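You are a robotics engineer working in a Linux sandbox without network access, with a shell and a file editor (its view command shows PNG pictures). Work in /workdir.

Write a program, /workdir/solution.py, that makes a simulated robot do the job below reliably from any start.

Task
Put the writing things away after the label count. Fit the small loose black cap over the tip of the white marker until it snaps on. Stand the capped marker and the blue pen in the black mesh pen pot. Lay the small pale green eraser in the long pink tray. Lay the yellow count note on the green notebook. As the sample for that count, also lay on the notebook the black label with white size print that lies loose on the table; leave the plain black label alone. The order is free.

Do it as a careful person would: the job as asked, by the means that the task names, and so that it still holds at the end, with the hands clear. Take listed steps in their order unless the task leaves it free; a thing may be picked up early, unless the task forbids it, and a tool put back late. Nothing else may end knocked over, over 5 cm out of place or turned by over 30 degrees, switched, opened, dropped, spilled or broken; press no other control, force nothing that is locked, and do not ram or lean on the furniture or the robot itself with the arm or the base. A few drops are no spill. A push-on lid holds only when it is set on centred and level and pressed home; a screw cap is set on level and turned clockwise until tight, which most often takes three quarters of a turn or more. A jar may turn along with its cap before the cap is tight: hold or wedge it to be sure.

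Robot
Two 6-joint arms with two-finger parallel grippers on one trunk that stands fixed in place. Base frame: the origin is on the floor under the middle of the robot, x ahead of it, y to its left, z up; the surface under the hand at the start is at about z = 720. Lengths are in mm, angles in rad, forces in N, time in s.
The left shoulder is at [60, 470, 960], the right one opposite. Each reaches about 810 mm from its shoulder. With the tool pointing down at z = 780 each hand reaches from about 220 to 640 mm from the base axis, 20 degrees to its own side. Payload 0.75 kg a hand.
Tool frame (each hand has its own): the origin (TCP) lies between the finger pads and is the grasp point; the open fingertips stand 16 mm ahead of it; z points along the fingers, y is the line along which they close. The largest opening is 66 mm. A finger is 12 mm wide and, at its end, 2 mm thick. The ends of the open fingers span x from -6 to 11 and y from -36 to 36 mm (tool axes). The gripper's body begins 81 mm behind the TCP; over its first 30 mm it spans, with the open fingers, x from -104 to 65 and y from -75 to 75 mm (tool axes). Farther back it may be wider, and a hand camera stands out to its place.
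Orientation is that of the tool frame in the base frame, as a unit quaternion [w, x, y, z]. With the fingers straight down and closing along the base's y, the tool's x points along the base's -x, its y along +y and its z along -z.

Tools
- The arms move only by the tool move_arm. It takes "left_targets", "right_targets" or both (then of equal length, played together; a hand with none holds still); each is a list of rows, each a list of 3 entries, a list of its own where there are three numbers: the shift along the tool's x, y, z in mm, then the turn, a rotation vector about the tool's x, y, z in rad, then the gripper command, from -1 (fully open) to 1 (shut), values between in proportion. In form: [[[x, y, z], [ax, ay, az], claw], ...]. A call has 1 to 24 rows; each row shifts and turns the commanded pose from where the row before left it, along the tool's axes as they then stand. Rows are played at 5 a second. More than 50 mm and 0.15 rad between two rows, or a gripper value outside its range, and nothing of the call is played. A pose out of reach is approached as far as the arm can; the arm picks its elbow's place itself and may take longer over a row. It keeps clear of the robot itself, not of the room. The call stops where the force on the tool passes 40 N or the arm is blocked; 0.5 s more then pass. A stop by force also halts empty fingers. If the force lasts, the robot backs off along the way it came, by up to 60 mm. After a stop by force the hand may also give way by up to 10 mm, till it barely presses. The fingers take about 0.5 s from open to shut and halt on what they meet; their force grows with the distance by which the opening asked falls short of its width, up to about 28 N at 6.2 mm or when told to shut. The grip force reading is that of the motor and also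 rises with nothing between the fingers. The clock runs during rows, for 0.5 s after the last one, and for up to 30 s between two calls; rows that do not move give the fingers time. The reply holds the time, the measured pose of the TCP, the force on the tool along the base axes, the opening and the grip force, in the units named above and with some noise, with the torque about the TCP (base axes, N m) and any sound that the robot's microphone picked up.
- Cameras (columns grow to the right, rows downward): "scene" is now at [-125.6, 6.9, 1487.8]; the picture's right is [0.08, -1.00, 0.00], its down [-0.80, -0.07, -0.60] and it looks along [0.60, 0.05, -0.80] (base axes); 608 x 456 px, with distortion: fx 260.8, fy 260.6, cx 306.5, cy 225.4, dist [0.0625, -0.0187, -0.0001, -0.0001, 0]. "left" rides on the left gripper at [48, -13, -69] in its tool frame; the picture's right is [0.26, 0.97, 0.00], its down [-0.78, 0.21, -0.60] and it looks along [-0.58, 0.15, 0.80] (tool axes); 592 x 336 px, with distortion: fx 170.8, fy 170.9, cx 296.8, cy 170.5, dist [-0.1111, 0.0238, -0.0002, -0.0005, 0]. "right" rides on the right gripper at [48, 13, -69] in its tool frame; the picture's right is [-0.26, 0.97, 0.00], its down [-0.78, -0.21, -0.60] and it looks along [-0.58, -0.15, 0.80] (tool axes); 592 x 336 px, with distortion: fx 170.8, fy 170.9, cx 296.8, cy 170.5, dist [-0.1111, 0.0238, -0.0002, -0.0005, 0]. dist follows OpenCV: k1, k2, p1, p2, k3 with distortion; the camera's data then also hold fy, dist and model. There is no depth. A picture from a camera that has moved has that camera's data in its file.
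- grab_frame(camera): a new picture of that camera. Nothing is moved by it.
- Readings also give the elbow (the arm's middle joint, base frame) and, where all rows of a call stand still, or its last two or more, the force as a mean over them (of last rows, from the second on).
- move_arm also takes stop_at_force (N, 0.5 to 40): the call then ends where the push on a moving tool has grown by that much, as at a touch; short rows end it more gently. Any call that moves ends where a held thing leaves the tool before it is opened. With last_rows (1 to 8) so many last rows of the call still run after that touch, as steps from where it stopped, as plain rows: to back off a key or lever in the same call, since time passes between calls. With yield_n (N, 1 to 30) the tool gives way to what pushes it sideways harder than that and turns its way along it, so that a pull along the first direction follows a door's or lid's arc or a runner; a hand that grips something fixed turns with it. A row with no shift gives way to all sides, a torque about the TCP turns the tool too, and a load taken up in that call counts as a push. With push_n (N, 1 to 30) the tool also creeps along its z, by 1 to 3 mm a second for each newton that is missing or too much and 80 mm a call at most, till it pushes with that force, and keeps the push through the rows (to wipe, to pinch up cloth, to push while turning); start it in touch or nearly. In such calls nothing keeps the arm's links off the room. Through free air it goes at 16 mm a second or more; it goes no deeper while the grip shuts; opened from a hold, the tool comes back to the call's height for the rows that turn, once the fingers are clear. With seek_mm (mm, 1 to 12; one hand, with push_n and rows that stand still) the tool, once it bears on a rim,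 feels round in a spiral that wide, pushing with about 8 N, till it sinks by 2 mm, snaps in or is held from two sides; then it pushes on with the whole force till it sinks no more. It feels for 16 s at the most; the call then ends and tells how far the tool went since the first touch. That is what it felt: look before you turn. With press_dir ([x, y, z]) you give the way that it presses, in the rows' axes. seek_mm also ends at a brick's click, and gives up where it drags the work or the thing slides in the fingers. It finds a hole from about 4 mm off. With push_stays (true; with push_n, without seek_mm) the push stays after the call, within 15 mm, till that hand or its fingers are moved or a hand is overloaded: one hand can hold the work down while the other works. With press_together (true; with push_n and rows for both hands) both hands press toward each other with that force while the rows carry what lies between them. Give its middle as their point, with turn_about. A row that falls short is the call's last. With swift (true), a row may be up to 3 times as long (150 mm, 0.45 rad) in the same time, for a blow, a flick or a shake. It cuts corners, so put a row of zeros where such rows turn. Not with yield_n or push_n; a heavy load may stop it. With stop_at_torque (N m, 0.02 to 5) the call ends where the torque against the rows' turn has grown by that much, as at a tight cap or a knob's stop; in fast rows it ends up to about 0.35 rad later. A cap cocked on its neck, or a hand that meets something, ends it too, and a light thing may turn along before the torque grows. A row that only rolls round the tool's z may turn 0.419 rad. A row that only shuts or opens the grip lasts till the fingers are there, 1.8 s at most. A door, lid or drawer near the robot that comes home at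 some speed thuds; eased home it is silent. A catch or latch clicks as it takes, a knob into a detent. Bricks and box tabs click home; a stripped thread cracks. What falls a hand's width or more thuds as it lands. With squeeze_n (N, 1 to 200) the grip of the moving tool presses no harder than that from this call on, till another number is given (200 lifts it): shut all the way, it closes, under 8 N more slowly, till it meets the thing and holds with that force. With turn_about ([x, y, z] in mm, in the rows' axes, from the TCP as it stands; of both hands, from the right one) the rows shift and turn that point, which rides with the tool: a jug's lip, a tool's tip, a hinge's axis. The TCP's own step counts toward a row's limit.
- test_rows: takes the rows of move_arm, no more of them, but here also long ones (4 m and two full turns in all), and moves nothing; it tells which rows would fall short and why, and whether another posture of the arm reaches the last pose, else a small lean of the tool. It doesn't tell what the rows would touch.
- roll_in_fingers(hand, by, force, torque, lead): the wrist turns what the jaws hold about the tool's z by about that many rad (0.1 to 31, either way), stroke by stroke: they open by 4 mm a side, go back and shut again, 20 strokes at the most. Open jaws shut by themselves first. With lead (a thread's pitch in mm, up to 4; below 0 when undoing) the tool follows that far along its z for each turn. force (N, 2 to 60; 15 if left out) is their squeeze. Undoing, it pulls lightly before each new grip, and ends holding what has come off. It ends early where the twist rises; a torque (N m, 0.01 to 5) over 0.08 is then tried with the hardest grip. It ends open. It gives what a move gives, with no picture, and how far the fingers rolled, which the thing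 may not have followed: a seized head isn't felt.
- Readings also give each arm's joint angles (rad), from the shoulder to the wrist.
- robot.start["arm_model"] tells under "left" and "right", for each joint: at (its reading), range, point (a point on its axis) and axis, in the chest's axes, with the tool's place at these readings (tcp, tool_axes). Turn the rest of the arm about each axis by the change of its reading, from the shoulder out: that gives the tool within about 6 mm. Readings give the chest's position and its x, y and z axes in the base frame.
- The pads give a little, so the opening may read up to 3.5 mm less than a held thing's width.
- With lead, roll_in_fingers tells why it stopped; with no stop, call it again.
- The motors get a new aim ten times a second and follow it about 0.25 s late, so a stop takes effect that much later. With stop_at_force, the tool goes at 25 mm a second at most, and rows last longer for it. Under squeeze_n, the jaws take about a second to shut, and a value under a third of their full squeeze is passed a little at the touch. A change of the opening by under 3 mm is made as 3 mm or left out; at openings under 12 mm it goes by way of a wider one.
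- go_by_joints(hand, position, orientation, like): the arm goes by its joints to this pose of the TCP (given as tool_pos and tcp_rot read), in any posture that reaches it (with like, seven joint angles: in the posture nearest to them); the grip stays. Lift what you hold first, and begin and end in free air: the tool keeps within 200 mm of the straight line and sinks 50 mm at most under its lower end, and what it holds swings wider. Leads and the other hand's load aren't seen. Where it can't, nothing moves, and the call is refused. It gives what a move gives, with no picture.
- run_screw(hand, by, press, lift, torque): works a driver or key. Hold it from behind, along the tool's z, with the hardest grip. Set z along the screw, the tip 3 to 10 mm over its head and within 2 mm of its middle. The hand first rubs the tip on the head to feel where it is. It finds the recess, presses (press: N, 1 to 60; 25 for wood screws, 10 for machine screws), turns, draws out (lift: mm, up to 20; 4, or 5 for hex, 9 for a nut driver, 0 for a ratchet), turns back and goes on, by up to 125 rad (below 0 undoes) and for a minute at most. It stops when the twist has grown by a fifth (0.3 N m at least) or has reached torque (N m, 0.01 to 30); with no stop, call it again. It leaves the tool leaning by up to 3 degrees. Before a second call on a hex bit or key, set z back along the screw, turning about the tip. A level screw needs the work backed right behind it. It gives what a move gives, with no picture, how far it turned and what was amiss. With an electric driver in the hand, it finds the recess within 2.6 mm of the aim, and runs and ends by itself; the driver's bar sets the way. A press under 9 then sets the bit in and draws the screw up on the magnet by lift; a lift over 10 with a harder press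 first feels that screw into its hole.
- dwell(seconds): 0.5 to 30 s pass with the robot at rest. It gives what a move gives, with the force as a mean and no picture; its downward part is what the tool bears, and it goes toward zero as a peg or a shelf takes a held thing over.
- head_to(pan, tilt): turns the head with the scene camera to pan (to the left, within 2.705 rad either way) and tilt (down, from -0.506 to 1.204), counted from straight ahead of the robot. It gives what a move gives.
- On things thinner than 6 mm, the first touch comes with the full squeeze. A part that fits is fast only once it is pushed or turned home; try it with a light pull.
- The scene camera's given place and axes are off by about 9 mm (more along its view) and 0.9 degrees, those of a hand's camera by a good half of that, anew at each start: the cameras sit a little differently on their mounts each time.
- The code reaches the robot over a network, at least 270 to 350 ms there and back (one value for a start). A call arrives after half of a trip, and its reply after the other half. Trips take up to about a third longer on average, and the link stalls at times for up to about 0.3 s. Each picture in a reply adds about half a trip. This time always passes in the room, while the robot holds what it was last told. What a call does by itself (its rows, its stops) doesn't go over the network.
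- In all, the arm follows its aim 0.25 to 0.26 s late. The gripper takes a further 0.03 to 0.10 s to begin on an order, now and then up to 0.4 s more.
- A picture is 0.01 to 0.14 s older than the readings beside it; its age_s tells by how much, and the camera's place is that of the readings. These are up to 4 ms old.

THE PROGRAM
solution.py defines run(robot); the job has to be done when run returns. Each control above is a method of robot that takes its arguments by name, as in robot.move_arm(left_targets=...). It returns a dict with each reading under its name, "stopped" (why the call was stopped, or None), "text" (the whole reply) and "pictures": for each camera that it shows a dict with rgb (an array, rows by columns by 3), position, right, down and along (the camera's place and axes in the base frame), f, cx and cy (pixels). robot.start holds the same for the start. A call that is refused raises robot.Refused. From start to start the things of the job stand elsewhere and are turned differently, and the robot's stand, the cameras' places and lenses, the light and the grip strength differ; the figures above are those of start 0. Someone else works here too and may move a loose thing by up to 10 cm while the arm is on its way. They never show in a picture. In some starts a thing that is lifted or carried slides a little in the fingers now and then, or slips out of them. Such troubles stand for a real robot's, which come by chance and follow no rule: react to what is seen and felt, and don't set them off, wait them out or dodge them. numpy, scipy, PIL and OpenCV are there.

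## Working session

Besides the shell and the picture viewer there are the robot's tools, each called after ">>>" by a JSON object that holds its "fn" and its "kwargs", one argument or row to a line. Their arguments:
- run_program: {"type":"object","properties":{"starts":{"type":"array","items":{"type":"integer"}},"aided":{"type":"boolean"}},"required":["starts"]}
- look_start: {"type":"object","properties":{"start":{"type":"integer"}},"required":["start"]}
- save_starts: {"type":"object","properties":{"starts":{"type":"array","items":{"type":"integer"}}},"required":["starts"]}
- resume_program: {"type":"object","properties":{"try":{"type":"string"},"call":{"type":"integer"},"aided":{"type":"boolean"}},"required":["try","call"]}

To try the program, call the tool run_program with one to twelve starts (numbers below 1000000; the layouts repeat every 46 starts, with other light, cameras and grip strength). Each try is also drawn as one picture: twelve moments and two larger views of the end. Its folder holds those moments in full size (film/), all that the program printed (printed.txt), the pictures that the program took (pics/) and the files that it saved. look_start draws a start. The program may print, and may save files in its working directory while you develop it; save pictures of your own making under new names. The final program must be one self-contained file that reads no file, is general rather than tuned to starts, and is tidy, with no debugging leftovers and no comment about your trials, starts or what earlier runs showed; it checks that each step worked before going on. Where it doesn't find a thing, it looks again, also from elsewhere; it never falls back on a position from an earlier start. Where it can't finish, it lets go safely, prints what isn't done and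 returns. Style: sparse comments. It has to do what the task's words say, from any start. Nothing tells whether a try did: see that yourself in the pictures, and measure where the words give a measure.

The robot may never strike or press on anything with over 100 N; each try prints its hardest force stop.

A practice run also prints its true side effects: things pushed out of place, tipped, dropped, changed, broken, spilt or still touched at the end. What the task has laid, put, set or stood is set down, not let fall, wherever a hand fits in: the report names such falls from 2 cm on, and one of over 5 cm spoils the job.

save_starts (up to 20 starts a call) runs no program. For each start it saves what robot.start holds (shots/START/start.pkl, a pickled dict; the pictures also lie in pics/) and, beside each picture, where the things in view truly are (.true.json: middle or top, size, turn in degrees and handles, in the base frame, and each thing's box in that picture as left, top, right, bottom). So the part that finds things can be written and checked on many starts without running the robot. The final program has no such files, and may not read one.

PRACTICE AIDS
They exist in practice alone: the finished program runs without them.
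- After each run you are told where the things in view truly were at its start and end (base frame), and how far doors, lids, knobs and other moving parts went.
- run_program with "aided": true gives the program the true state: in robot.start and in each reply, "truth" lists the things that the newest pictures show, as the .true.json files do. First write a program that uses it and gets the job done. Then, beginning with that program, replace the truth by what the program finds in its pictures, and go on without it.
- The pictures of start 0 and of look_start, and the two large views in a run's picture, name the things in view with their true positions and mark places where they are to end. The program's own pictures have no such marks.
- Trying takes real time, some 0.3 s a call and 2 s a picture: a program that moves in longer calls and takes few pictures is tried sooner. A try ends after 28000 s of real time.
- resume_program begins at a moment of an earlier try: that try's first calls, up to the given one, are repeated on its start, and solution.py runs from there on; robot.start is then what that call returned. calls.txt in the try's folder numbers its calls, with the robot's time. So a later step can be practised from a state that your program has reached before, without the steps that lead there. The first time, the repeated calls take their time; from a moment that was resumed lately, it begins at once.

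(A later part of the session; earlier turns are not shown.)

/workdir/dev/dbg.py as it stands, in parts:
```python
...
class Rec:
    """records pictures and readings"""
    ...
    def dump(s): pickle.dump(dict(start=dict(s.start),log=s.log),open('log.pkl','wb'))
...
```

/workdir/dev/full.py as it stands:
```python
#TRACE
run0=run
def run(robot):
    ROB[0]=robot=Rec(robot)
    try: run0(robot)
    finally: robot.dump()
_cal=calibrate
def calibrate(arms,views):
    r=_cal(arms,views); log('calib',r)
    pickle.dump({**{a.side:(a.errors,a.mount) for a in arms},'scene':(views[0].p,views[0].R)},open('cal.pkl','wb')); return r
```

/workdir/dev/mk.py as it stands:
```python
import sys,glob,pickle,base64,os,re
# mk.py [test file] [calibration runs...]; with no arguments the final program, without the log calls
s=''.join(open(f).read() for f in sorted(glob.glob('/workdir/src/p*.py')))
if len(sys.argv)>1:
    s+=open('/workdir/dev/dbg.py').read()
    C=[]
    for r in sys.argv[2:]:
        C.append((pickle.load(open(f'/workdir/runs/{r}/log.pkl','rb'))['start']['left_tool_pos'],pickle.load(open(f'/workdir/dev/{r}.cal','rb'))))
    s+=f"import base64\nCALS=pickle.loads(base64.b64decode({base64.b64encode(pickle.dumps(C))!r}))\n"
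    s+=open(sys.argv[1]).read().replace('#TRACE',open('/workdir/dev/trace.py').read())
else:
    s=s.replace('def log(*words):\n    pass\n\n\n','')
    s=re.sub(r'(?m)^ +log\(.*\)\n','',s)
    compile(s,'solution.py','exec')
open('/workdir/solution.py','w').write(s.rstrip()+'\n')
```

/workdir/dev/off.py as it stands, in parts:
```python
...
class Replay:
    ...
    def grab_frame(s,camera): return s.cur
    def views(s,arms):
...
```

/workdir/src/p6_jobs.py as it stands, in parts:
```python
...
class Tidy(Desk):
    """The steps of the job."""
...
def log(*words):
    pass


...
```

>>> {"fn": "resume_program", "kwargs": {
  "try": "032_start198",
  "call": 378,
  "aided": true
}}

```text
start 198: the program crashed; ended at 924 s after 0 calls; force stops 0; side effects: none; picture: runs/033_start198/film.png
truly, at the start (base frame, mm): marker pen middle [414.0, 49.0, 727.0], turned -90.0 degrees; pen pot top [357.0, -178.0, 724.0], turned -158.0 degrees; pen middle [270.0, 31.0, 725.0], turned 67.0 degrees; eraser middle [346.0, -282.0, 723.0], turned -59.0 degrees; pen tray top [475.0, -235.0, 724.0], turned -90.0 degrees; count note middle [450.0, 60.0, 720.0], its own corners [[421.0, 73.0, 721.0], [436.0, 32.0, 720.0], [479.0, 47.0, 721.0], [465.0, 88.0, 721.0]], 100% lying open; notebook middle [332.0, 342.0, 726.0], turned -102.0 degrees; lone size label middle [410.0, -50.0, 721.0], its own corners [[396.0, -48.0, 721.0], [401.0, -61.0, 721.0], [424.0, -52.0, 721.0], [419.0, -39.0, 721.0]], 100% lying open; pen pot middle [357.0, -178.0, 769.0], turned -158.0 degrees; xxxl size label middle [542.0, 182.0, 728.0], its own corners [[548.0, 194.0, 730.0], [536.0, 193.0, 725.0], [535.0, 170.0, 726.0], [548.0, 170.0, 733.0]], 100% lying open;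 xxxl size label middle [561.0, 207.0, 732.0], its own corners [[548.0, 205.0, 733.0], [557.0, 194.0, 734.0], [575.0, 210.0, 730.0], [565.0, 221.0, 731.0]], 100% lying open; xxxl size label middle [555.0, 236.0, 730.0], its own corners [[559.0, 222.0, 731.0], [568.0, 232.0, 733.0], [552.0, 249.0, 728.0], [542.0, 239.0, 728.0]], 100% lying open; xxxl size label middle [569.0, 157.0, 730.0], its own corners [[580.0, 166.0, 730.0], [582.0, 153.0, 730.0], [559.0, 148.0, 729.0], [556.0, 162.0, 731.0]], 100% lying open; xxxl size label middle [581.0, 184.0, 730.0], its own corners [[581.0, 198.0, 729.0], [593.0, 191.0, 728.0], [580.0, 170.0, 731.0], [568.0, 178.0, 732.0]], 100% lying open; xxxl size label middle [575.0, 221.0, 729.0], its own corners [[578.0, 234.0, 730.0], [565.0, 230.0, 731.0], [572.0, 207.0, 728.0], [585.0, 211.0, 727.0]], 100% lying open; square number 8 tub middle [600.0, 206.0, 756.0], turned -90.0 degrees
truly, at the end (base frame, mm): marker pen middle [351.0, -160.0, 788.0], turned 136.0 degrees; pen pot top [359.0, -181.0, 724.0], turned -158.0 degrees; pen middle [374.0, -202.0, 794.0], turned 122.0 degrees; eraser middle [476.0, -108.0, 727.0], turned 90.0 degrees; pen tray top [475.0, -235.0, 724.0], turned -90.0 degrees; count note middle [430.0, 374.0, 734.0], its own corners [[461.0, 367.0, 735.0], [437.0, 404.0, 735.0], [398.0, 380.0, 733.0], [422.0, 343.0, 733.0]], 100% lying open; notebook middle [332.0, 342.0, 726.0], turned -102.0 degrees; lone size label middle [325.0, -18.0, 721.0], its own corners [[311.0, -16.0, 721.0], [316.0, -29.0, 721.0], [339.0, -21.0, 721.0], [334.0, -8.0, 721.0]], 100% lying open; xxxl size label middle [555.0, 236.0, 730.0], its own corners [[559.0, 222.0, 731.0], [568.0, 232.0, 733.0], [552.0, 249.0, 728.0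], [542.0, 239.0, 728.0]], 100% lying open; xxxl size label middle [550.0, 214.0, 729.0], its own corners [[559.0, 224.0, 730.0], [545.0, 227.0, 729.0], [541.0, 203.0, 728.0], [554.0, 201.0, 730.0]], 100% lying open; xxxl size label middle [542.0, 182.0, 728.0], its own corners [[548.0, 194.0, 730.0], [536.0, 193.0, 725.0], [535.0, 170.0, 726.0], [548.0, 170.0, 733.0]], 100% lying open; xxxl size label middle [561.0, 207.0, 732.0], its own corners [[548.0, 205.0, 733.0], [557.0, 194.0, 734.0], [575.0, 210.0, 730.0], [565.0, 221.0, 731.0]], 100% lying open; xxxl size label middle [575.0, 221.0, 729.0], its own corners [[578.0, 234.0, 730.0], [565.0, 230.0, 731.0], [572.0, 207.0, 728.0], [585.0, 211.0, 727.0]], 100% lying open; xxxl size label middle [548.0, 174.0, 729.0], its own corners [[544.0, 187.0, 727.0], [557.0, 185.0, 731.0], [553.0, 161.0, 731.0], [540.0, 163.0, 728.0]], 100% lying open; xxxl size label middle [585.0, 236.0, 731.0], its own corners [[571.0, 237.0, 731.0], [579.0, 249.0, 732.0], [599.0, 235.0, 731.0], [591.0, 224.0, 730.0]], 100% lying open; xxxl size label middle [567.0, 194.0, 729.0], its own corners [[574.0, 183.0, 728.0], [580.0, 195.0, 728.0], [559.0, 205.0, 730.0], [553.0, 193.0, 731.0]], 100% lying open
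Traceback (most recent call last):
  File "solution.py", line 2070, in run
    try: run0(robot)
         ~~~~^^^^^^^
  File "solution.py", line 1979, in run
    tidy = Tidy(robot)
  File "solution.py", line 2077, in _init
    def _init(s,r): _i(s,r); s.capped=True
                    ~~^^^^^
  File "solution.py", line 1177, in __init__
    super().__init__(robot)
    ~~~~~~~~~~~~~~~~^^^^^^^
  File "solution.py", line 923, in __init__
    self.arms = self.left, self.right = Arm(robot, "left"), Arm(robot, "right")
                                        ~~~^^^^^^^^^^^^^^^
  File "solution.py", line 246, in __init__
    view = View(robot.start["pictures"][side])
                ~~~~~~~~~~~~~~~~~~~~~~~^^^^^^
KeyError: 'left'
```

```bash
cd /workdir; cat src/p2_arm.py; sed -n 370,385p runs/032_start198/calls.txt | cut -c1-200
```

```text
# ---------------------------------------------------------------- arms

def finger_pieces(width, length=BODY):
    """Corners of convex pieces of both fingers, in the fingertip frame."""
    cuts = [b for b in (0, 15, 30, 45, 60, BODY) if b <= length]
    return [np.array([[x, side * (width / 2 + min(y, 42)), -b] for b in ends
                      for x in (-5.1 - 0.33 * b, 5.1 + 0.21 * b)
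                      for y in (0.09 * b, 1 + 0.42 * b + 1.1 * max(0, b - 30))])
            for side in (-1, 1) for ends in zip(cuts, cuts[1:])]


def hand_pieces(width):
    """Fingers, camera, rail, motor and wrist."""
    return finger_pieces(width) + [corners((20, 62), (-28, 28), (-78, -135)),
                                   corners((-33, 15), (-76, 76), (-BODY, -150)),
                                   corners((-119, -30), (-28, 28), (-BODY, -185)),
                                   corners((-55, 50), (-50, 50), (-135, -240))]


@functools.lru_cache(None)
def hand_points(width):
    """Points spread through the hand, in the fingertip frame."""
    cloud = []
    for piece in hand_pieces(width):
        t = np.linspace(0, 1, 3 if np.ptp(piece, axis=0).max() < 70 else 6)
        mix = np.c_[1 - t, t]
        cloud.append(np.einsum("ai,bj,ck,ijkd->abcd", mix, mix, mix, piece.reshape(2, 2, 2, 3)).reshape(-1, 3))
    return np.vstack(cloud)


class Arm:
    """Kinematics, error model and motion of one arm."""

    # joint offsets, shift and turn of the base and of the tool, sag of four joints
    SPREAD = np.r_[[0.03] * 6, [3.0] * 3, [0.01] * 3, [1.0] * 3, [0.008] * 3, 0.002, 0.003, 0.01, 0.01]
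    # how far a joint trails its aim, going up and going down
    FRICTION = [[0.003, -0.006, 0.002, 0.002, 0.002, 0.002], [-0.003, -0.04, -0.01, -0.002, -0.005, -0.002]]
    STIFFNESS = np.array([200.0, 160.0, 200.0, 80.0, 80.0, 80.0])  # N m / rad

    def __init__(self, robot, side):
        self.robot, self.side = robot, side
        self.sign = 1 if side == "left" else -1
        model = robot.start["arm_model"][side]
        point, at = np.array(model["point"]), np.array(model["at"])
        self.shoulder = point[1] + robot.start["chest position"]
        upper = point[3] - point[1]
        self.links = norm(upper), norm(point[5] - point[3]), norm(np.array(model["tcp"]) - point[5])
        self.bend = np.arctan2(upper[:2] @ heading(-self.sign * at[0])[:2], upper[2]) - at[1]
        self.limits = np.array(model["range"])[[0, 1, 3, 4, 5, 6]]
        self.errors = np.zeros(len(self.SPREAD))
        self.senses = np.array([-self.sign, 1, 1, -self.sign, 1, -self.sign])
        self.partner, self.snapped, self.adrift = None, False, True
        self.take(robot.start)
        self.aim, self.goal = self.q.copy(), self.q.copy()
        self.drive, self.offset, self.lead = np.zeros(6), np.zeros(6), np.array(self.FRICTION)
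        self.opening, self.load = self.width, None
        view = View(robot.start["pictures"][side])
        p, R = self.forward(self.q)
        self.given_mount = R.T @ (view.p - p), R.T @ view.R
        self.mount = self.given_mount[0] - TIP, self.given_mount[1]

    def take(self, reply):
        q = np.array(reply[self.side + "_joint angles"])[[0, 1, 3, 4, 5, 6]] * self.senses
        p = self.forward(q)[0]
        J = np.array([self.forward(q + 1e-4 * step)[0] - p for step in np.eye(6)]).T / 1e-4
        self.q = q + np.linalg.pinv(J) @ (reply[self.side + "_tool_pos"] - p)
        self.width = reply[self.side + "_grip_width"]
        self.snapped |= "heard: snap" in reply["text"]
        self.reply = reply

    def forward(self, q):
        base = rot(q[0] * Z)
        fore = base @ rot((q[1] + q[2]) * Y)
        R = fore @ rot(q[3] * Z) @ rot(q[4] * Y) @ rot(q[5] * Z)
        upper = base @ [np.sin(q[1] + self.bend), 0, np.cos(q[1] + self.bend)]
        return self.shoulder + self.links[0] * upper + self.links[1] * fore[:, 2] + self.links[2] * R[:, 2], R

    def inverse(self, p, R, near=None):
        """Joints for a pose as the motors read it, and the reach left over."""
        a, b, c = self.links
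        w = p - c * R[:, 2] - self.shoulder
        d = min(norm(w), a + b - 1e-3)
        elbow = np.arccos(np.clip((d * d - a * a - b * b) / (2 * a * b), -1, 1))
        upper = np.arctan2(norm(w[:2]), w[2]) - np.arctan2(b * np.sin(elbow), a + b * np.cos(elbow))
        M = (rot(bearing(w) * Z) @ rot((upper + elbow) * Y)).T @ R
        wrist = np.array([np.arctan2(M[1, 2], M[0, 2]), np.arccos(np.clip(M[2, 2], -1, 1)),
                          np.arctan2(M[2, 1], -M[2, 0])])
        if near is not None:
            both = np.array([wrist, wrist * [1, -1, 1] + [np.pi, 0, np.pi]])
            both = (both - near[3:] + np.pi) % (2 * np.pi) - np.pi
            wrist = near[3:] + both[np.argmin(np.abs(both).sum(1))]
        return np.r_[bearing(w), upper - self.bend, elbow + self.bend, wrist], a + b - norm(w)

    def pose(self, q=None, errors=None):
        """True pose of the fingertips at these joint readings."""
        q = self.q if q is None else q
        e = self.errors if errors is None else errors
        fore = q[1] + q[2]
        hand = 0.9 * (np.sin(fore) * np.cos(q[4]) + np.cos(fore) * np.sin(q[4]) * np.cos(q[3]))
        load = np.array([7 * np.sin(q[1] + self.bend) + 4 * np.sin(fore) + hand, 4 * np.sin(fore) + hand,
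                         -0.9 * np.sin(fore) * np.sin(q[4]) * np.sin(q[3]),
                         0.9 * (np.sin(fore) * np.cos(q[4]) * np.cos(q[3]) + np.cos(fore) * np.sin(q[4]))])
        p, R = self.forward(q + e[:6] + np.r_[0, e[18:] * (load - [8, 4, 0, 0]), 0])
        B = rot(e[9:12])
        return self.shoulder + e[6:9] + B @ (p + R @ (TIP + e[12:15]) - self.shoulder), B @ R @ rot(e[15:18])

    def solve(self, p, R, near=None, spare=4.0):
        """Joint readings that truly put the fingertips at this pose, or None."""
        rp, rR = p - R @ TIP, R
        for _ in range(4):
            q, left = self.inverse(rp, rR, near)
            if left < -40:
                return None
            near = q
            (tp, tR), (fp, fR) = self.pose(q), self.forward(q)
            rR = R @ tR.T @ fR
            rp = p + R @ tR.T @ (fp - tp)
        q, left = self.inverse(rp, rR, near)
        inside = np.all(q > self.limits[:, 0] + 0.06) and np.all(q < self.limits[:, 1] - 0.06)
        return q if inside and left > spare and q[4] > 0.2 else None

    def camera(self, q=None, errors=None):
        p, R = self.pose(q, errors)
        return p + R @ self.mount[0], R @ self.mount[1]

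    def hold(self, thing):
        """Take this to be where the held thing is now."""
        p, R = self.pose()
        self.load = thing.at(R.T @ (thing.p - p), R.T @ thing.R)

    def held(self, q=None):
        p, R = self.pose(q)
        return self.load.at(p + R @ self.load.p, R @ self.load.R)

    def pose_for(self, thing):
        """Pose of the hand that puts its load there."""
        R = thing.R @ self.load.R.T
        return thing.p - R @ self.load.p, R

    def pieces(self):
        p, R = self.pose()
        return [p + piece @ R.T for piece in hand_pieces(self.width)]

    def look(self):
        view = View(self.robot.grab_frame(camera=self.side)["pictures"][self.side])
        R = view.R @ self.given_mount[1].T
        view.q = self.q = self.inverse(view.p - R @ self.given_mount[0], R, self.q)[0]
        view.arm, view.width = self, self.width
        self.locate(view)
        return view

    def locate(self, view):
        """Give a picture of this hand its true pose, and mask the fingers in it."""
        view.p, view.R = self.camera(view.q)
        p, R = self.pose(view.q)
        view.clear[:] = 1
        links = [corners((-30, -5), side * (view.width / 2 + np.array([6, y])), (-55, -85))
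                 for side in (-1, 1) for y in (40, 75)]
        view.hide([p + piece @ R.T for piece in finger_pieces(view.width, 60) + links])

    def rows(self, aims, openings):
        rows, (p, R) = [], self.forward(self.aim)
        for q, opening in zip(aims, openings):
            p1, R1 = self.forward(q)
            claw = float(np.clip(1 - 2 * opening / OPEN, -1, 1))
            rows.append([(R.T @ (p1 - p)).tolist(), rotvec(R.T @ R1).tolist(), claw])
            p, R = p1, R1
        return rows

    def send(self, aims, openings=None):
        """Command these joint aims. Returns why the call stopped, if it did."""
        openings = [self.opening] * len(aims) if openings is None else openings
        self.opening = openings[-1]
        steps = [(q, opening) for before, aim, opening in zip([self.aim] + list(aims), aims, openings)
                 for q in self.between(before, aim, 48.0, 0.145)]
        for k in range(0, len(steps), 24):
            aims, openings = zip(*steps[k:k + 24])
            reply = self.robot.move_arm(**{self.side + "_targets": self.rows(aims, openings)})
            self.take(reply)
            self.partner.take(reply)
            self.aim = aims[-1].copy()
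            why = reply["stopped"] or ("out of reach" if "out of reach" in reply["text"] else None)
            if why:
                self.aim, self.drive, self.adrift = self.q.copy(), np.zeros(6), True
                self.resync()
                return why
        return None

    def anchor(self):
        """Rows are relative: make sure, in free air, that they start from the aim that is assumed here."""
        p, R = self.forward(self.aim)
        turn = np.roll(Rotation.from_matrix(R).as_quat(), 1)
        with contextlib.suppress(self.robot.Refused):
            self.take(self.robot.go_by_joints(hand=self.side, position=p.tolist(), orientation=turn.tolist(),
                                              like=list(self.reply[self.side + "_joint angles"])))
            self.adrift = False

    def resync(self):
        """Plan on from where the arm really is."""
        self.goal, self.offset = self.q.copy(), np.clip(self.aim - self.q, *self.lead[::-1])

    def follow(self, path, rest=1, push=None):
        """Go along a path of joint vectors, leading each joint by its friction."""
        aims, before, start = [], self.goal, self.q.copy()
        for q in path:
            way = np.where(abs(q - before) > 0.0005, np.sign(q - before), self.drive)
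            self.offset = np.where(way != self.drive, np.where(way > 0, *self.lead), self.offset)
            self.drive, before = way, q
            aims.append(q + self.offset + (0 if push is None else self.leaning(push, q)))
        self.goal = path[-1].copy()
        why = self.send(aims + aims[-1:] * rest)
        if push is None and not why:
            lag = np.clip(self.aim - self.q, -0.08, 0.08)
            known = ((self.q - start) * self.drive > 0.003) | ((self.goal - self.q) * self.drive > 0.001)
            self.offset = np.where(known, lag, self.offset)
            if norm(level(self.pose()[0] - self.shoulder)) > 330:  # shoulder and elbow also sag
                ways = np.array([self.drive > 0, self.drive < 0])
                self.lead[:, 1:3] = np.where(known & ways, lag, self.lead)[:, 1:3]
        return why

    def between(self, q0, q1, step=30.0, turn=0.115):
        for n in itertools.count(1):
            path = np.linspace(q0, q1, n + 1)
            poses = [self.forward(q) for q in path]
            if all(norm(a[0] - b[0]) < step and np.trace(a[1].T @ b[1]) > 1 + 2 * np.cos(turn)
                   for a, b in zip(poses, poses[1:])):
                return list(path[1:])

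    def straight(self, p, R=None, step=25.0, start=None):
        """Joint path along a straight line, or None."""
        q = self.goal if start is None else start
        p0, R0 = self.pose(q)
        turn = rotvec(R0.T @ (R0 if R is None else R))
        n = int(max(norm(p - p0) / step, norm(turn) / 0.09)) + 1
        path = []
        for t in np.arange(1, n + 1) / n:
            q = self.solve(p0 + t * (p - p0), R0 @ rot(t * turn), q, spare=0.5)
            if q is None:
                return None
            path.append(q)
        return path

    def line(self, p, R=None, step=25.0, **options):
        path = self.straight(np.asarray(p, float), R, step)
        if path is None:
            raise Trouble(f"the {self.side} hand can't reach")
        return self.follow(path, **options)

    def jacobian(self, q):
        p, R = self.pose(q)
        moved = [self.pose(q + 1e-4 * step) for step in np.eye(6)]
        return np.array([np.r_[p1 - p, rotvec(R1 @ R.T)] for p1, R1 in moved]).T / 1e-4

    def settle(self, within=0.8, tries=4, slack=Z, roll=0.03):
        """Nudge the fingertips onto the goal, sparing the joints that stick most."""
        goal = self.goal.copy()
        p1, R1 = self.pose(goal)
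        care = np.eye(6) * ([1.0] * 3 + [45.0] * 3)
        care[:3, :3] -= 0.7 * np.outer(slack, slack)
        care[3:, 3:] += (1.2 / roll - 45) * np.outer(R1[:, 0], R1[:, 0])
        for k in range(tries + 1):
            p, R = self.pose()
            miss = care @ np.r_[p1 - p, rotvec(R1 @ R.T)]
            if norm(miss[:3]) < within and norm(miss[3:]) < 1.2 or k == tries:
                break
            J, options = care @ self.jacobian(self.q), []
            for used in itertools.product((0, 1), repeat=3):
                used = np.r_[used, 1, 1, 1]
                step = np.linalg.solve((J * used).T @ (J * used) + 200 * np.eye(6), (J * used).T @ miss)
                turning = used[:3] * np.where(step * self.drive < 0, 1, 0.1)[:3]
                options.append((norm(J @ step - miss) + turning @ [0.3, 3.0, 1.2], len(options), step))
            step = min(options)[2]
            step[abs(step) < 0.0012] = 0
            self.goal, self.offset = self.q.copy(), self.aim - self.q
            if self.follow([self.q + step]):
                return
        self.goal, self.offset = goal, self.aim - goal

    def leaning(self, force, q):
        """Change of the joint aims that pushes with this force and moves nothing."""
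        return self.jacobian(q)[:3].T @ force / 1000 / self.STIFFNESS

    def press(self, force):
        step = self.leaning(force, self.q)
        self.send([self.aim + step * share for share in (1 / 3, 2 / 3, 1, 1)])

    def lift_off(self, height=8.0):
        """Rise by the shoulder alone, so that nothing drags while it sticks."""
        rise = np.array([0, -1, 0, 0, 0.5, 0]) * height / norm((self.pose()[0] - self.shoulder)[:2])
        self.goal = self.q.copy()
        self.offset = np.where(np.arange(6) == 1, self.aim - self.q, np.clip(self.aim - self.q, *self.lead[::-1]))
        for _ in range(4):
            z = self.pose()[0][2]
            self.follow([self.goal + rise * k / 3 for k in (1, 2, 3)])
            self.goal = self.q.copy()
            if self.pose()[0][2] > z + 0.4 * height:
                break

    def fingers(self, opening, steps=1):
        openings = list(np.linspace(min(self.width, OPEN), opening, steps + 1)[1:]) + [opening] * 2
        self.send([self.aim] * len(openings), openings)


370 906.2 s move_arm
371 907.5 s move_arm
372 909.2 s move_arm
373 916.2 s move_arm
374 917.9 s move_arm
375 919.8 s move_arm
376 920.1 s grab_frame
377 922.0 s move_arm
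378 923.4 s move_arm
379 927.1 s move_arm
380 928.2 s go_by_joints
381 928.6 s grab_frame
382 932.7 s move_arm
383 933.1 s grab_frame
384 936.8 s move_arm
385 937.1 s grab_frame
```

```bash
cd /workdir; cat dev/dbg.py; cat dev/trace.py
```

```text
import pickle
np.set_printoptions(precision=1,suppress=True,linewidth=200)
def TT(rep):
    return {x['name']+('_top' if 'top' in x else ''):x for x in rep['truth']}
class Rec:
    """records pictures and readings"""
    def __init__(s,r): s._r=r; s.start=r.start; s.Refused=r.Refused; s.log=[]; s.truth=TT(r.start) if 'truth' in r.start else {}
    def __getattr__(s,n):
        def f(**kw):
            rep=getattr(s._r,n)(**kw); s.log.append((n,kw,dict(rep)))
            if rep.get('truth'): s.truth.update(TT(rep))
            return rep
        return f
    def dump(s): pickle.dump(dict(start=dict(s.start),log=s.log),open('log.pkl','wb'))
def loadcal(robot,A):
    c=min(CALS,key=lambda c:norm(np.array(c[0])-robot.start['left_tool_pos']))[1]
    for s,a in A.items(): a.errors,a.mount=c[s]
    return c
def st(a,tag=''):
    p,R=a.pose(); g,G=a.pose(a.goal)
    ex=[l for l in a.reply['text'].split('\n') if not l.startswith(('time','left_','right_','chest','head','left joints','right joints'))]
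    print(tag,a.side[0],'t',a.reply['time'],'p',p,'err',p-g,np.degrees(rotvec(R@G.T)),'F',a.force,'w',a.width,a.grip,*ex)
def tr(robot,n):
    t=robot.truth[n]; print('   ',n,t['centre'],t.get('own_corners',''),t.get('lies_open',''),t.get('tilt',''),t.get('top_z',''))
def sheet(robot,a,n,tag=''):
    a.look(); t=robot.truth[n]; c=np.array(t['own_corners']); e=[norm(c[i]-c[i-1]) for i in range(4)]
    print('   ',tag,t['centre'],'edges',np.array(e),'open',t['lies_open'],'top',t['top_z'],'w',a.width,a.grip)
    k=int(np.argmax(e)); return c.mean(0),bearing(c[k]-c[k-1])
NAMES={'marker':'marker pen','pen':'pen','cap':'marker cap','pot':'pen pot','eraser':'eraser','note':'count note','label':'lone size label','notebook':'notebook','tray':'long pink tray'}
def quick(robot,cls,only=None):
    """desk with stored calibration and true places"""
    d=cls(robot); c=loadcal(robot,{'left':d.left,'right':d.right}); T=robot.truth; d.G=c['gauge']
    for k,n in NAMES.items():
        t=c['truth'][n]; m=resting(k,upright=k in('cap','pot'))
        d.things[k]=m.at(at_height(t['centre']+d.G,m.p[2]),rot(np.radians(t.get('yaw',20)+{'marker':90,'pen':180}.get(k,0))*Z)@m.R)
    d.near=d.things['note'].p[0]-270; d.back=d.near+325; d.end=500
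    d.fence(d.things['note'].p[1]-180)
    return d
def snum(robot): 
    import os; return int(os.getcwd().split('start')[-1].split('_')[0])
LOG=open('dbg.txt','w'); ROB=[None]; DEPTH=[0]
def log(*w):
    r=ROB[0]; print(f'[{len(r.log)}|{r.log[-1][2].get("time",0) if r.log else 0:.0f}]'+' '*DEPTH[0],*[np.round(x,2) if isinstance(x,(float,tuple,np.ndarray)) else x for x in w],file=LOG,flush=True)
def desc(t):
    if t is None: return 'None'
    s=f'{t.kind} {t.p} yaw {np.degrees(bearing(t.axis)):.0f} up {np.degrees(np.arcsin(np.clip(t.axis[2],-1,1))):.0f} m {t.match:.2f}'
    n=NAMES.get(t.kind.split()[-1]); T=ROB[0].truth
    return s+(f' true {T[n]["centre"]}' if n in T else '')
def wrap(cls,name,pre=None,post=None):
    f=getattr(cls,name)
    def g(s,*a,**k):
        if pre: pre(s,*a,**k)
        DEPTH[0]+=1
        try: r=f(s,*a,**k)
        except Exception as e:
            if pre: log('!!',name,type(e).__name__,e)
            raise
        finally: DEPTH[0]-=1
        if post: post(s,r,*a,**k)
        return r
    setattr(cls,name,g)
def lean(a): return f'{a.side} p {a.pose()[0]} lean {np.degrees(np.arccos(min(1,-a.pose()[1][2,2]))):.0f} w {a.width} g {a.reply[a.side+"_grasp_force"]} F {a.reply[a.side+"_force"]}'
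wrap(Tidy,'take_stock',lambda s,*a,**k:log('take_stock'),lambda s,r,*a,**k:[log('  ',desc(t),'DONE'*(n in s.done)) for n,t in s.things.items()])
wrap(Tidy,'refind',None,lambda s,r,kind,*a,**k:log('refind',r,desc(s.things[kind])))
wrap(Tidy,'pick',lambda s,a,k,*x:log('pick',a.side,k),lambda s,r,a,*x:log('picked',lean(a)))
wrap(Tidy,'lower',None,lambda s,r,a,p,*x:log('lowered',lean(a),'miss',a.pose()[0]-p))
wrap(Tidy,'set_down',lambda s,a,*x,**k:log('set_down',a.side,a.load.kind),lambda s,r,a,*x,**k:log('set',lean(a)))
wrap(Tidy,'sight_load',None,lambda s,r,a,*x,**k:log('sight',a.side,a.load.match,'in hand',a.load.p,np.round(a.load.axis,3).tolist(),desc(a.held())))
wrap(Tidy,'holding',None,lambda s,r,a:log('holding',a.side,r,a.width))
wrap(Tidy,'confirm',lambda s,k,a:log('confirm',k),lambda s,r,k,a:log('confirmed',desc(s.things[k])))
for n in('drag','meet','hand_over','try_cap','slide_cap_on','recover','withdraw'):
    wrap(Tidy,n,lambda s,*a,n=n,**k:log(n))
wrap(Arm,'send',None,lambda s,r,*a,**k:[log('STOP',s.side,r)] if r else [log('heard',l) for l in s.reply['text'].split('\n') if 'heard' in l])
```

```bash
cd /workdir; cat > dev/t2.py <<'E'
#TRACE
run0=run
def run(robot):
    pics={}
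    for c in ('scene','left','right'): pics.update(robot.grab_frame(camera=c)['pictures'])
    ROB[0]=robot=Rec(robot)
    robot.start={**robot.start,'pictures':pics}
    try: run0(robot)
    finally: robot.dump()
_cal=calibrate
def calibrate(arms,views):
    r=_cal(arms,views); log('calib',r)
    pickle.dump({**{a.side:(a.errors,a.mount) for a in arms},'scene':(views[0].p,views[0].R)},open('cal.pkl','wb')); return r
_i=Tidy.__init__
def _init(s,r): _i(s,r); s.capped=True
Tidy.__init__=_init
E
python3 dev/mk.py dev/t2.py; grep -n "move_arm\|go_by" runs/032_start198/calls.txt | sed -n 1,3p; grep -n "" runs/032_start198/dbg.txt | awk -F'[][|]' '$2>355 && $2<400' | cut -c1-200
```

```text
2:2 2.4 s go_by_joints
3:3 6.5 s move_arm
4:4 7.5 s go_by_joints
163:[361|890]  lowered left p [451.1  64.4 720.9] lean 0 w 51.8 g 0.0 F [-2.5, 4.5, 3.3] miss [ 1.  -0.9 -1.1]
164:[362|892]  roll 0.45 [-0.4 -0.  -2.7]
165:[363|893]  roll -0.05 [-0.3 -0.2 -2.9]
166:[364|895]  STOP left stopped in row 4 (left hand): the held thing left the tool; the commanded pose is now the measured one
167:[367|0]  share 1.0
168:[367|0] picked left p [454.1  62.8 772.7] lean 1 w 38.5 g 0.3 F [13.9, -13.6, -8.0]
169:[367|0] set_down left note
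170:[369|0]  holding left True 38.5
171:[369|0]  refind 3.18 notebook [332.6 341.6 726.5] yaw 80 up 0 m 0.73 true [332.0, 342.0, 726.0]
172:[375|920] set left p [330.5 340.2 791.2] lean 1 w 52.5 g 0.0 F [-0.2, -0.4, -10.7]
173:[375|920] confirm note
174:[376|0]  !! confirm Trouble the note isn't seen where it was put
175:[376|0] recover
176:[378|923] take_stock
```

>>> {"fn": "resume_program", "kwargs": {
  "try": "032_start198",
  "call": 378,
  "aided": true
}}

```text
start 198: the program ran to its end; ended at 1313 s after 152 calls; force stops 0; side effects: none; picture: runs/034_start198/film.png
truly, at the start (base frame, mm): marker pen middle [414.0, 49.0, 727.0], turned -90.0 degrees; pen pot top [357.0, -178.0, 724.0], turned -158.0 degrees; pen middle [270.0, 31.0, 725.0], turned 67.0 degrees; eraser middle [346.0, -282.0, 723.0], turned -59.0 degrees; pen tray top [475.0, -235.0, 724.0], turned -90.0 degrees; count note middle [450.0, 60.0, 720.0], its own corners [[421.0, 73.0, 721.0], [436.0, 32.0, 720.0], [479.0, 47.0, 721.0], [465.0, 88.0, 721.0]], 100% lying open; notebook middle [332.0, 342.0, 726.0], turned -102.0 degrees; lone size label middle [410.0, -50.0, 721.0], its own corners [[396.0, -48.0, 721.0], [401.0, -61.0, 721.0], [424.0, -52.0, 721.0], [419.0, -39.0, 721.0]], 100% lying open; pen pot middle [357.0, -178.0, 769.0], turned -158.0 degrees; xxxl size label middle [542.0, 182.0, 728.0], its own corners [[548.0, 194.0, 730.0], [536.0, 193.0, 725.0], [535.0, 170.0, 726.0], [548.0, 170.0, 733.0]], 100% lying open; xxxl size label middle [561.0, 207.0, 732.0], its own corners [[548.0, 205.0, 733.0], [557.0, 194.0, 734.0], [575.0, 210.0, 730.0], [565.0, 221.0, 731.0]], 100% lying open; xxxl size label middle [555.0, 236.0, 730.0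], its own corners [[559.0, 222.0, 731.0], [568.0, 232.0, 733.0], [552.0, 249.0, 728.0], [542.0, 239.0, 728.0]], 100% lying open; xxxl size label middle [569.0, 157.0, 730.0], its own corners [[580.0, 166.0, 730.0], [582.0, 153.0, 730.0], [559.0, 148.0, 729.0], [556.0, 162.0, 731.0]], 100% lying open; xxxl size label middle [581.0, 184.0, 730.0], its own corners [[581.0, 198.0, 729.0], [593.0, 191.0, 728.0], [580.0, 170.0, 731.0], [568.0, 178.0, 732.0]], 100% lying open; xxxl size label middle [575.0, 221.0, 729.0], its own corners [[578.0, 234.0, 730.0], [565.0, 230.0, 731.0], [572.0, 207.0, 728.0], [585.0, 211.0, 727.0]], 100% lying open; square number 8 tub middle [600.0, 206.0, 756.0], turned -90.0 degrees
truly, at the end (base frame, mm): marker pen middle [351.0, -160.0, 788.0], turned 136.0 degrees; pen pot top [359.0, -181.0, 724.0], turned -158.0 degrees; pen middle [374.0, -202.0, 794.0], turned 122.0 degrees; pen tray top [475.0, -235.0, 724.0], turned -90.0 degrees; count note middle [399.0, 361.0, 734.0], its own corners [[430.0, 355.0, 735.0], [407.0, 392.0, 735.0], [367.0, 368.0, 733.0], [391.0, 330.0, 733.0]], 100% lying open; notebook middle [332.0, 342.0, 726.0], turned -102.0 degrees; lone size label middle [328.0, 338.0, 734.0], its own corners [[314.0, 340.0, 734.0], [319.0, 327.0, 734.0], [341.0, 336.0, 734.0], [336.0, 349.0, 734.0]], 100% lying open; count slip middle [400.0, -600.0, 720.0], its own corners [[388.0, -592.0, 721.0], [394.0, -613.0, 721.0], [411.0, -609.0, 721.0], [406.0, -587.0, 721.0]], 100% lying open; marker cap middle [345.0, -150.0, 843.0], turned 8.0 degrees; pen pot middle [359.0, -181.0, 769.0], turned -158.0 degrees; filled mailing bag middle [570.0, -413.0, 765.0]; long pink tray middle [475.0, -235.0, 725.0], turned -90.0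 degrees
Everything is put away.
```

View /workdir/runs/034_start198/film.png

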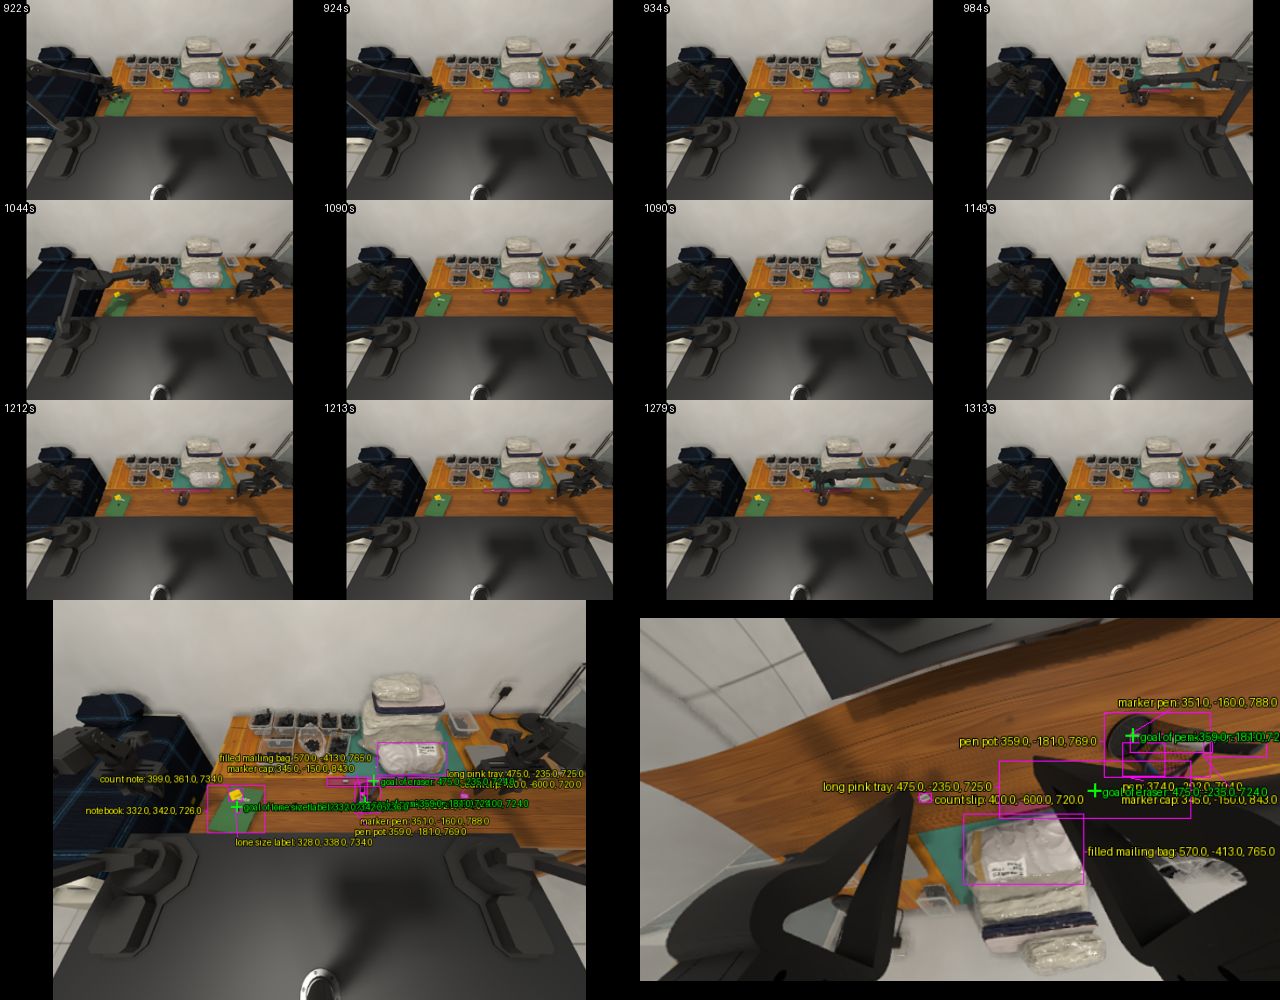

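```bash
cd /workdir; cut -c1-190 runs/034_start198/dbg.txt
```

```text
[38|1008] calib None
[38|1008] take_stock
[38|1008]  bare, capped 0 0
[38|1008]    notebook [332.4 338.3 726.5] yaw 78 up 0 m 0.81 true [332.0, 342.0, 726.0] 
[38|1008]    tray [ 476.1 -235.2  725.5] yaw 90 up 0 m 0.72 true [475.0, -235.0, 725.0] 
[38|1008]    pot [ 359.5 -180.   769. ] yaw 0 up 90 m 0.66 true [359.0, -181.0, 769.0] 
[38|1008]    pen [ 372.5 -198.6  791.8] yaw -50 up 73 m 0.96 true [374.0, -202.0, 794.0] DONE
[38|1008]    eraser [ 476.7 -107.   727.5] yaw 89 up 0 m 0.69 true [476.0, -108.0, 727.0] DONE
[38|1008]    capped marker [ 355.9 -163.8  787.2] yaw 134 up 79 m 0.65 true [351.0, -160.0, 788.0] DONE
[38|1008]    note [431.5 374.8 733.3] yaw 32 up 0 m 0.92 true [430.0, 374.0, 734.0] 
[38|1008]    label [325.9 -17.4 720.3] yaw 22 up 0 m 0.92 true [325.0, -18.0, 721.0] 
[38|1008] job label
[38|1008] pick left label
[41|0]  refind 1.0 label [325.7 -16.5 720.3] yaw 21 up 0 m 0.83 true [325.0, -18.0, 721.0]
[49|1058]  lowered left p [324.3 -14.5 720. ] lean 2 w 32.5 g 0.1 F [-9.4, 17.3, 4.0] miss [-1.4  2.  -2. ]
[53|1063]  roll -0.13 [ 0.9 -0.3 -2.5]
[58|0]  share 0.46565747
[58|0] picked left p [326.8 -18.5 771. ] lean 1 w 24.8 g 0.0 F [12.1, -23.9, -6.2]
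[58|0] set_down left label
[60|0]  holding left True 24.8
[60|0]  refind 3.18 notebook [333.  341.1 726.5] yaw 79 up 0 m 0.79 true [332.0, 342.0, 726.0]
[65|1085] set left p [326.  342.9 789.7] lean 1 w 33.2 g 0.2 F [-0.2, -0.9, -11.5]
[65|1085] confirm label
[66|0] confirmed label [329.6 339.5 733.3] yaw 22 up 0 m 0.82 true [328.0, 338.0, 734.0]
[66|0] take_stock
[100|1171]  bare, capped 0 0
[100|1171]    notebook [333.  338.  726.5] yaw 78 up 0 m 0.80 true [332.0, 342.0, 726.0] 
[100|1171]    tray [ 476.  -235.5  725.5] yaw 90 up 0 m 0.77 true [475.0, -235.0, 725.0] 
[100|1171]    pot [ 359.6 -180.2  769. ] yaw 0 up 90 m 0.71 true [359.0, -181.0, 769.0] 
[100|1171]    note [431.8 374.6 733.3] yaw 31 up 0 m 0.90 true [430.0, 374.0, 734.0] 
[100|1171]    pen [ 373.1 -200.8  794.5] yaw -25 up 83 m 0.97 true [374.0, -202.0, 794.0] DONE
[100|1171]    eraser [ 476.9 -107.3  727.5] yaw 96 up 0 m 0.70 true [476.0, -108.0, 727.0] DONE
[100|1171]    label [330.2 339.4 733.3] yaw 20 up 0 m 0.77 true [328.0, 338.0, 734.0] DONE
[100|1171]    capped marker [ 348.3 -161.2  784.7] yaw 122 up 70 m 0.63 true [351.0, -160.0, 788.0] DONE
[100|1171] job note
[100|1171] drag
[102|0]  refind 1.19 note [430.9 375.4 733.3] yaw 31 up 0 m 0.87 true [430.0, 374.0, 734.0]
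[107|1200]  lowered left p [430.8 374.9 734.3] lean 0 w 18.2 g 0.2 F [-3.3, 1.6, 6.4] miss [-0.1 -0.5 -1.2]
[113|0]  refind 0.54 note [400.3 362.9 733.3] yaw 32 up 0 m 0.89 true [399.0, 361.0, 734.0]
[113|0] take_stock
[147|1294]  bare, capped 0 0
[147|1294]    notebook [332.9 338.7 726.5] yaw 78 up 0 m 0.89 true [332.0, 342.0, 726.0] 
[147|1294]    tray [ 475.4 -235.1  725.5] yaw 90 up 0 m 0.78 true [475.0, -235.0, 725.0] 
[147|1294]    pot [ 359.6 -180.4  769. ] yaw 0 up 90 m 0.69 true [359.0, -181.0, 769.0] 
[147|1294]    note [400.8 362.7 733.3] yaw 32 up 0 m 0.93 true [399.0, 361.0, 734.0] DONE
[147|1294]    pen [ 372.9 -199.9  792.5] yaw -49 up 75 m 0.91 true [374.0, -202.0, 794.0] DONE
[147|1294]    eraser [ 476.4 -106.4  727.5] yaw 97 up 0 m 0.75 true [476.0, -108.0, 727.0] DONE
[147|1294]    label [330.  339.4 733.3] yaw 22 up 0 m 0.73 true [328.0, 338.0, 734.0] DONE
[147|1294]    capped marker [ 356.9 -158.5  788. ] yaw 131 up 83 m 0.65 true [351.0, -160.0, 788.0] DONE
[147|1294] recover
```

```bash
cd /workdir; cat dev/full.py > dev/t3.py; echo 'JOBS=("eraser",)' >> dev/t3.py; python3 dev/mk.py dev/t3.py
```

```text
(no output)
```

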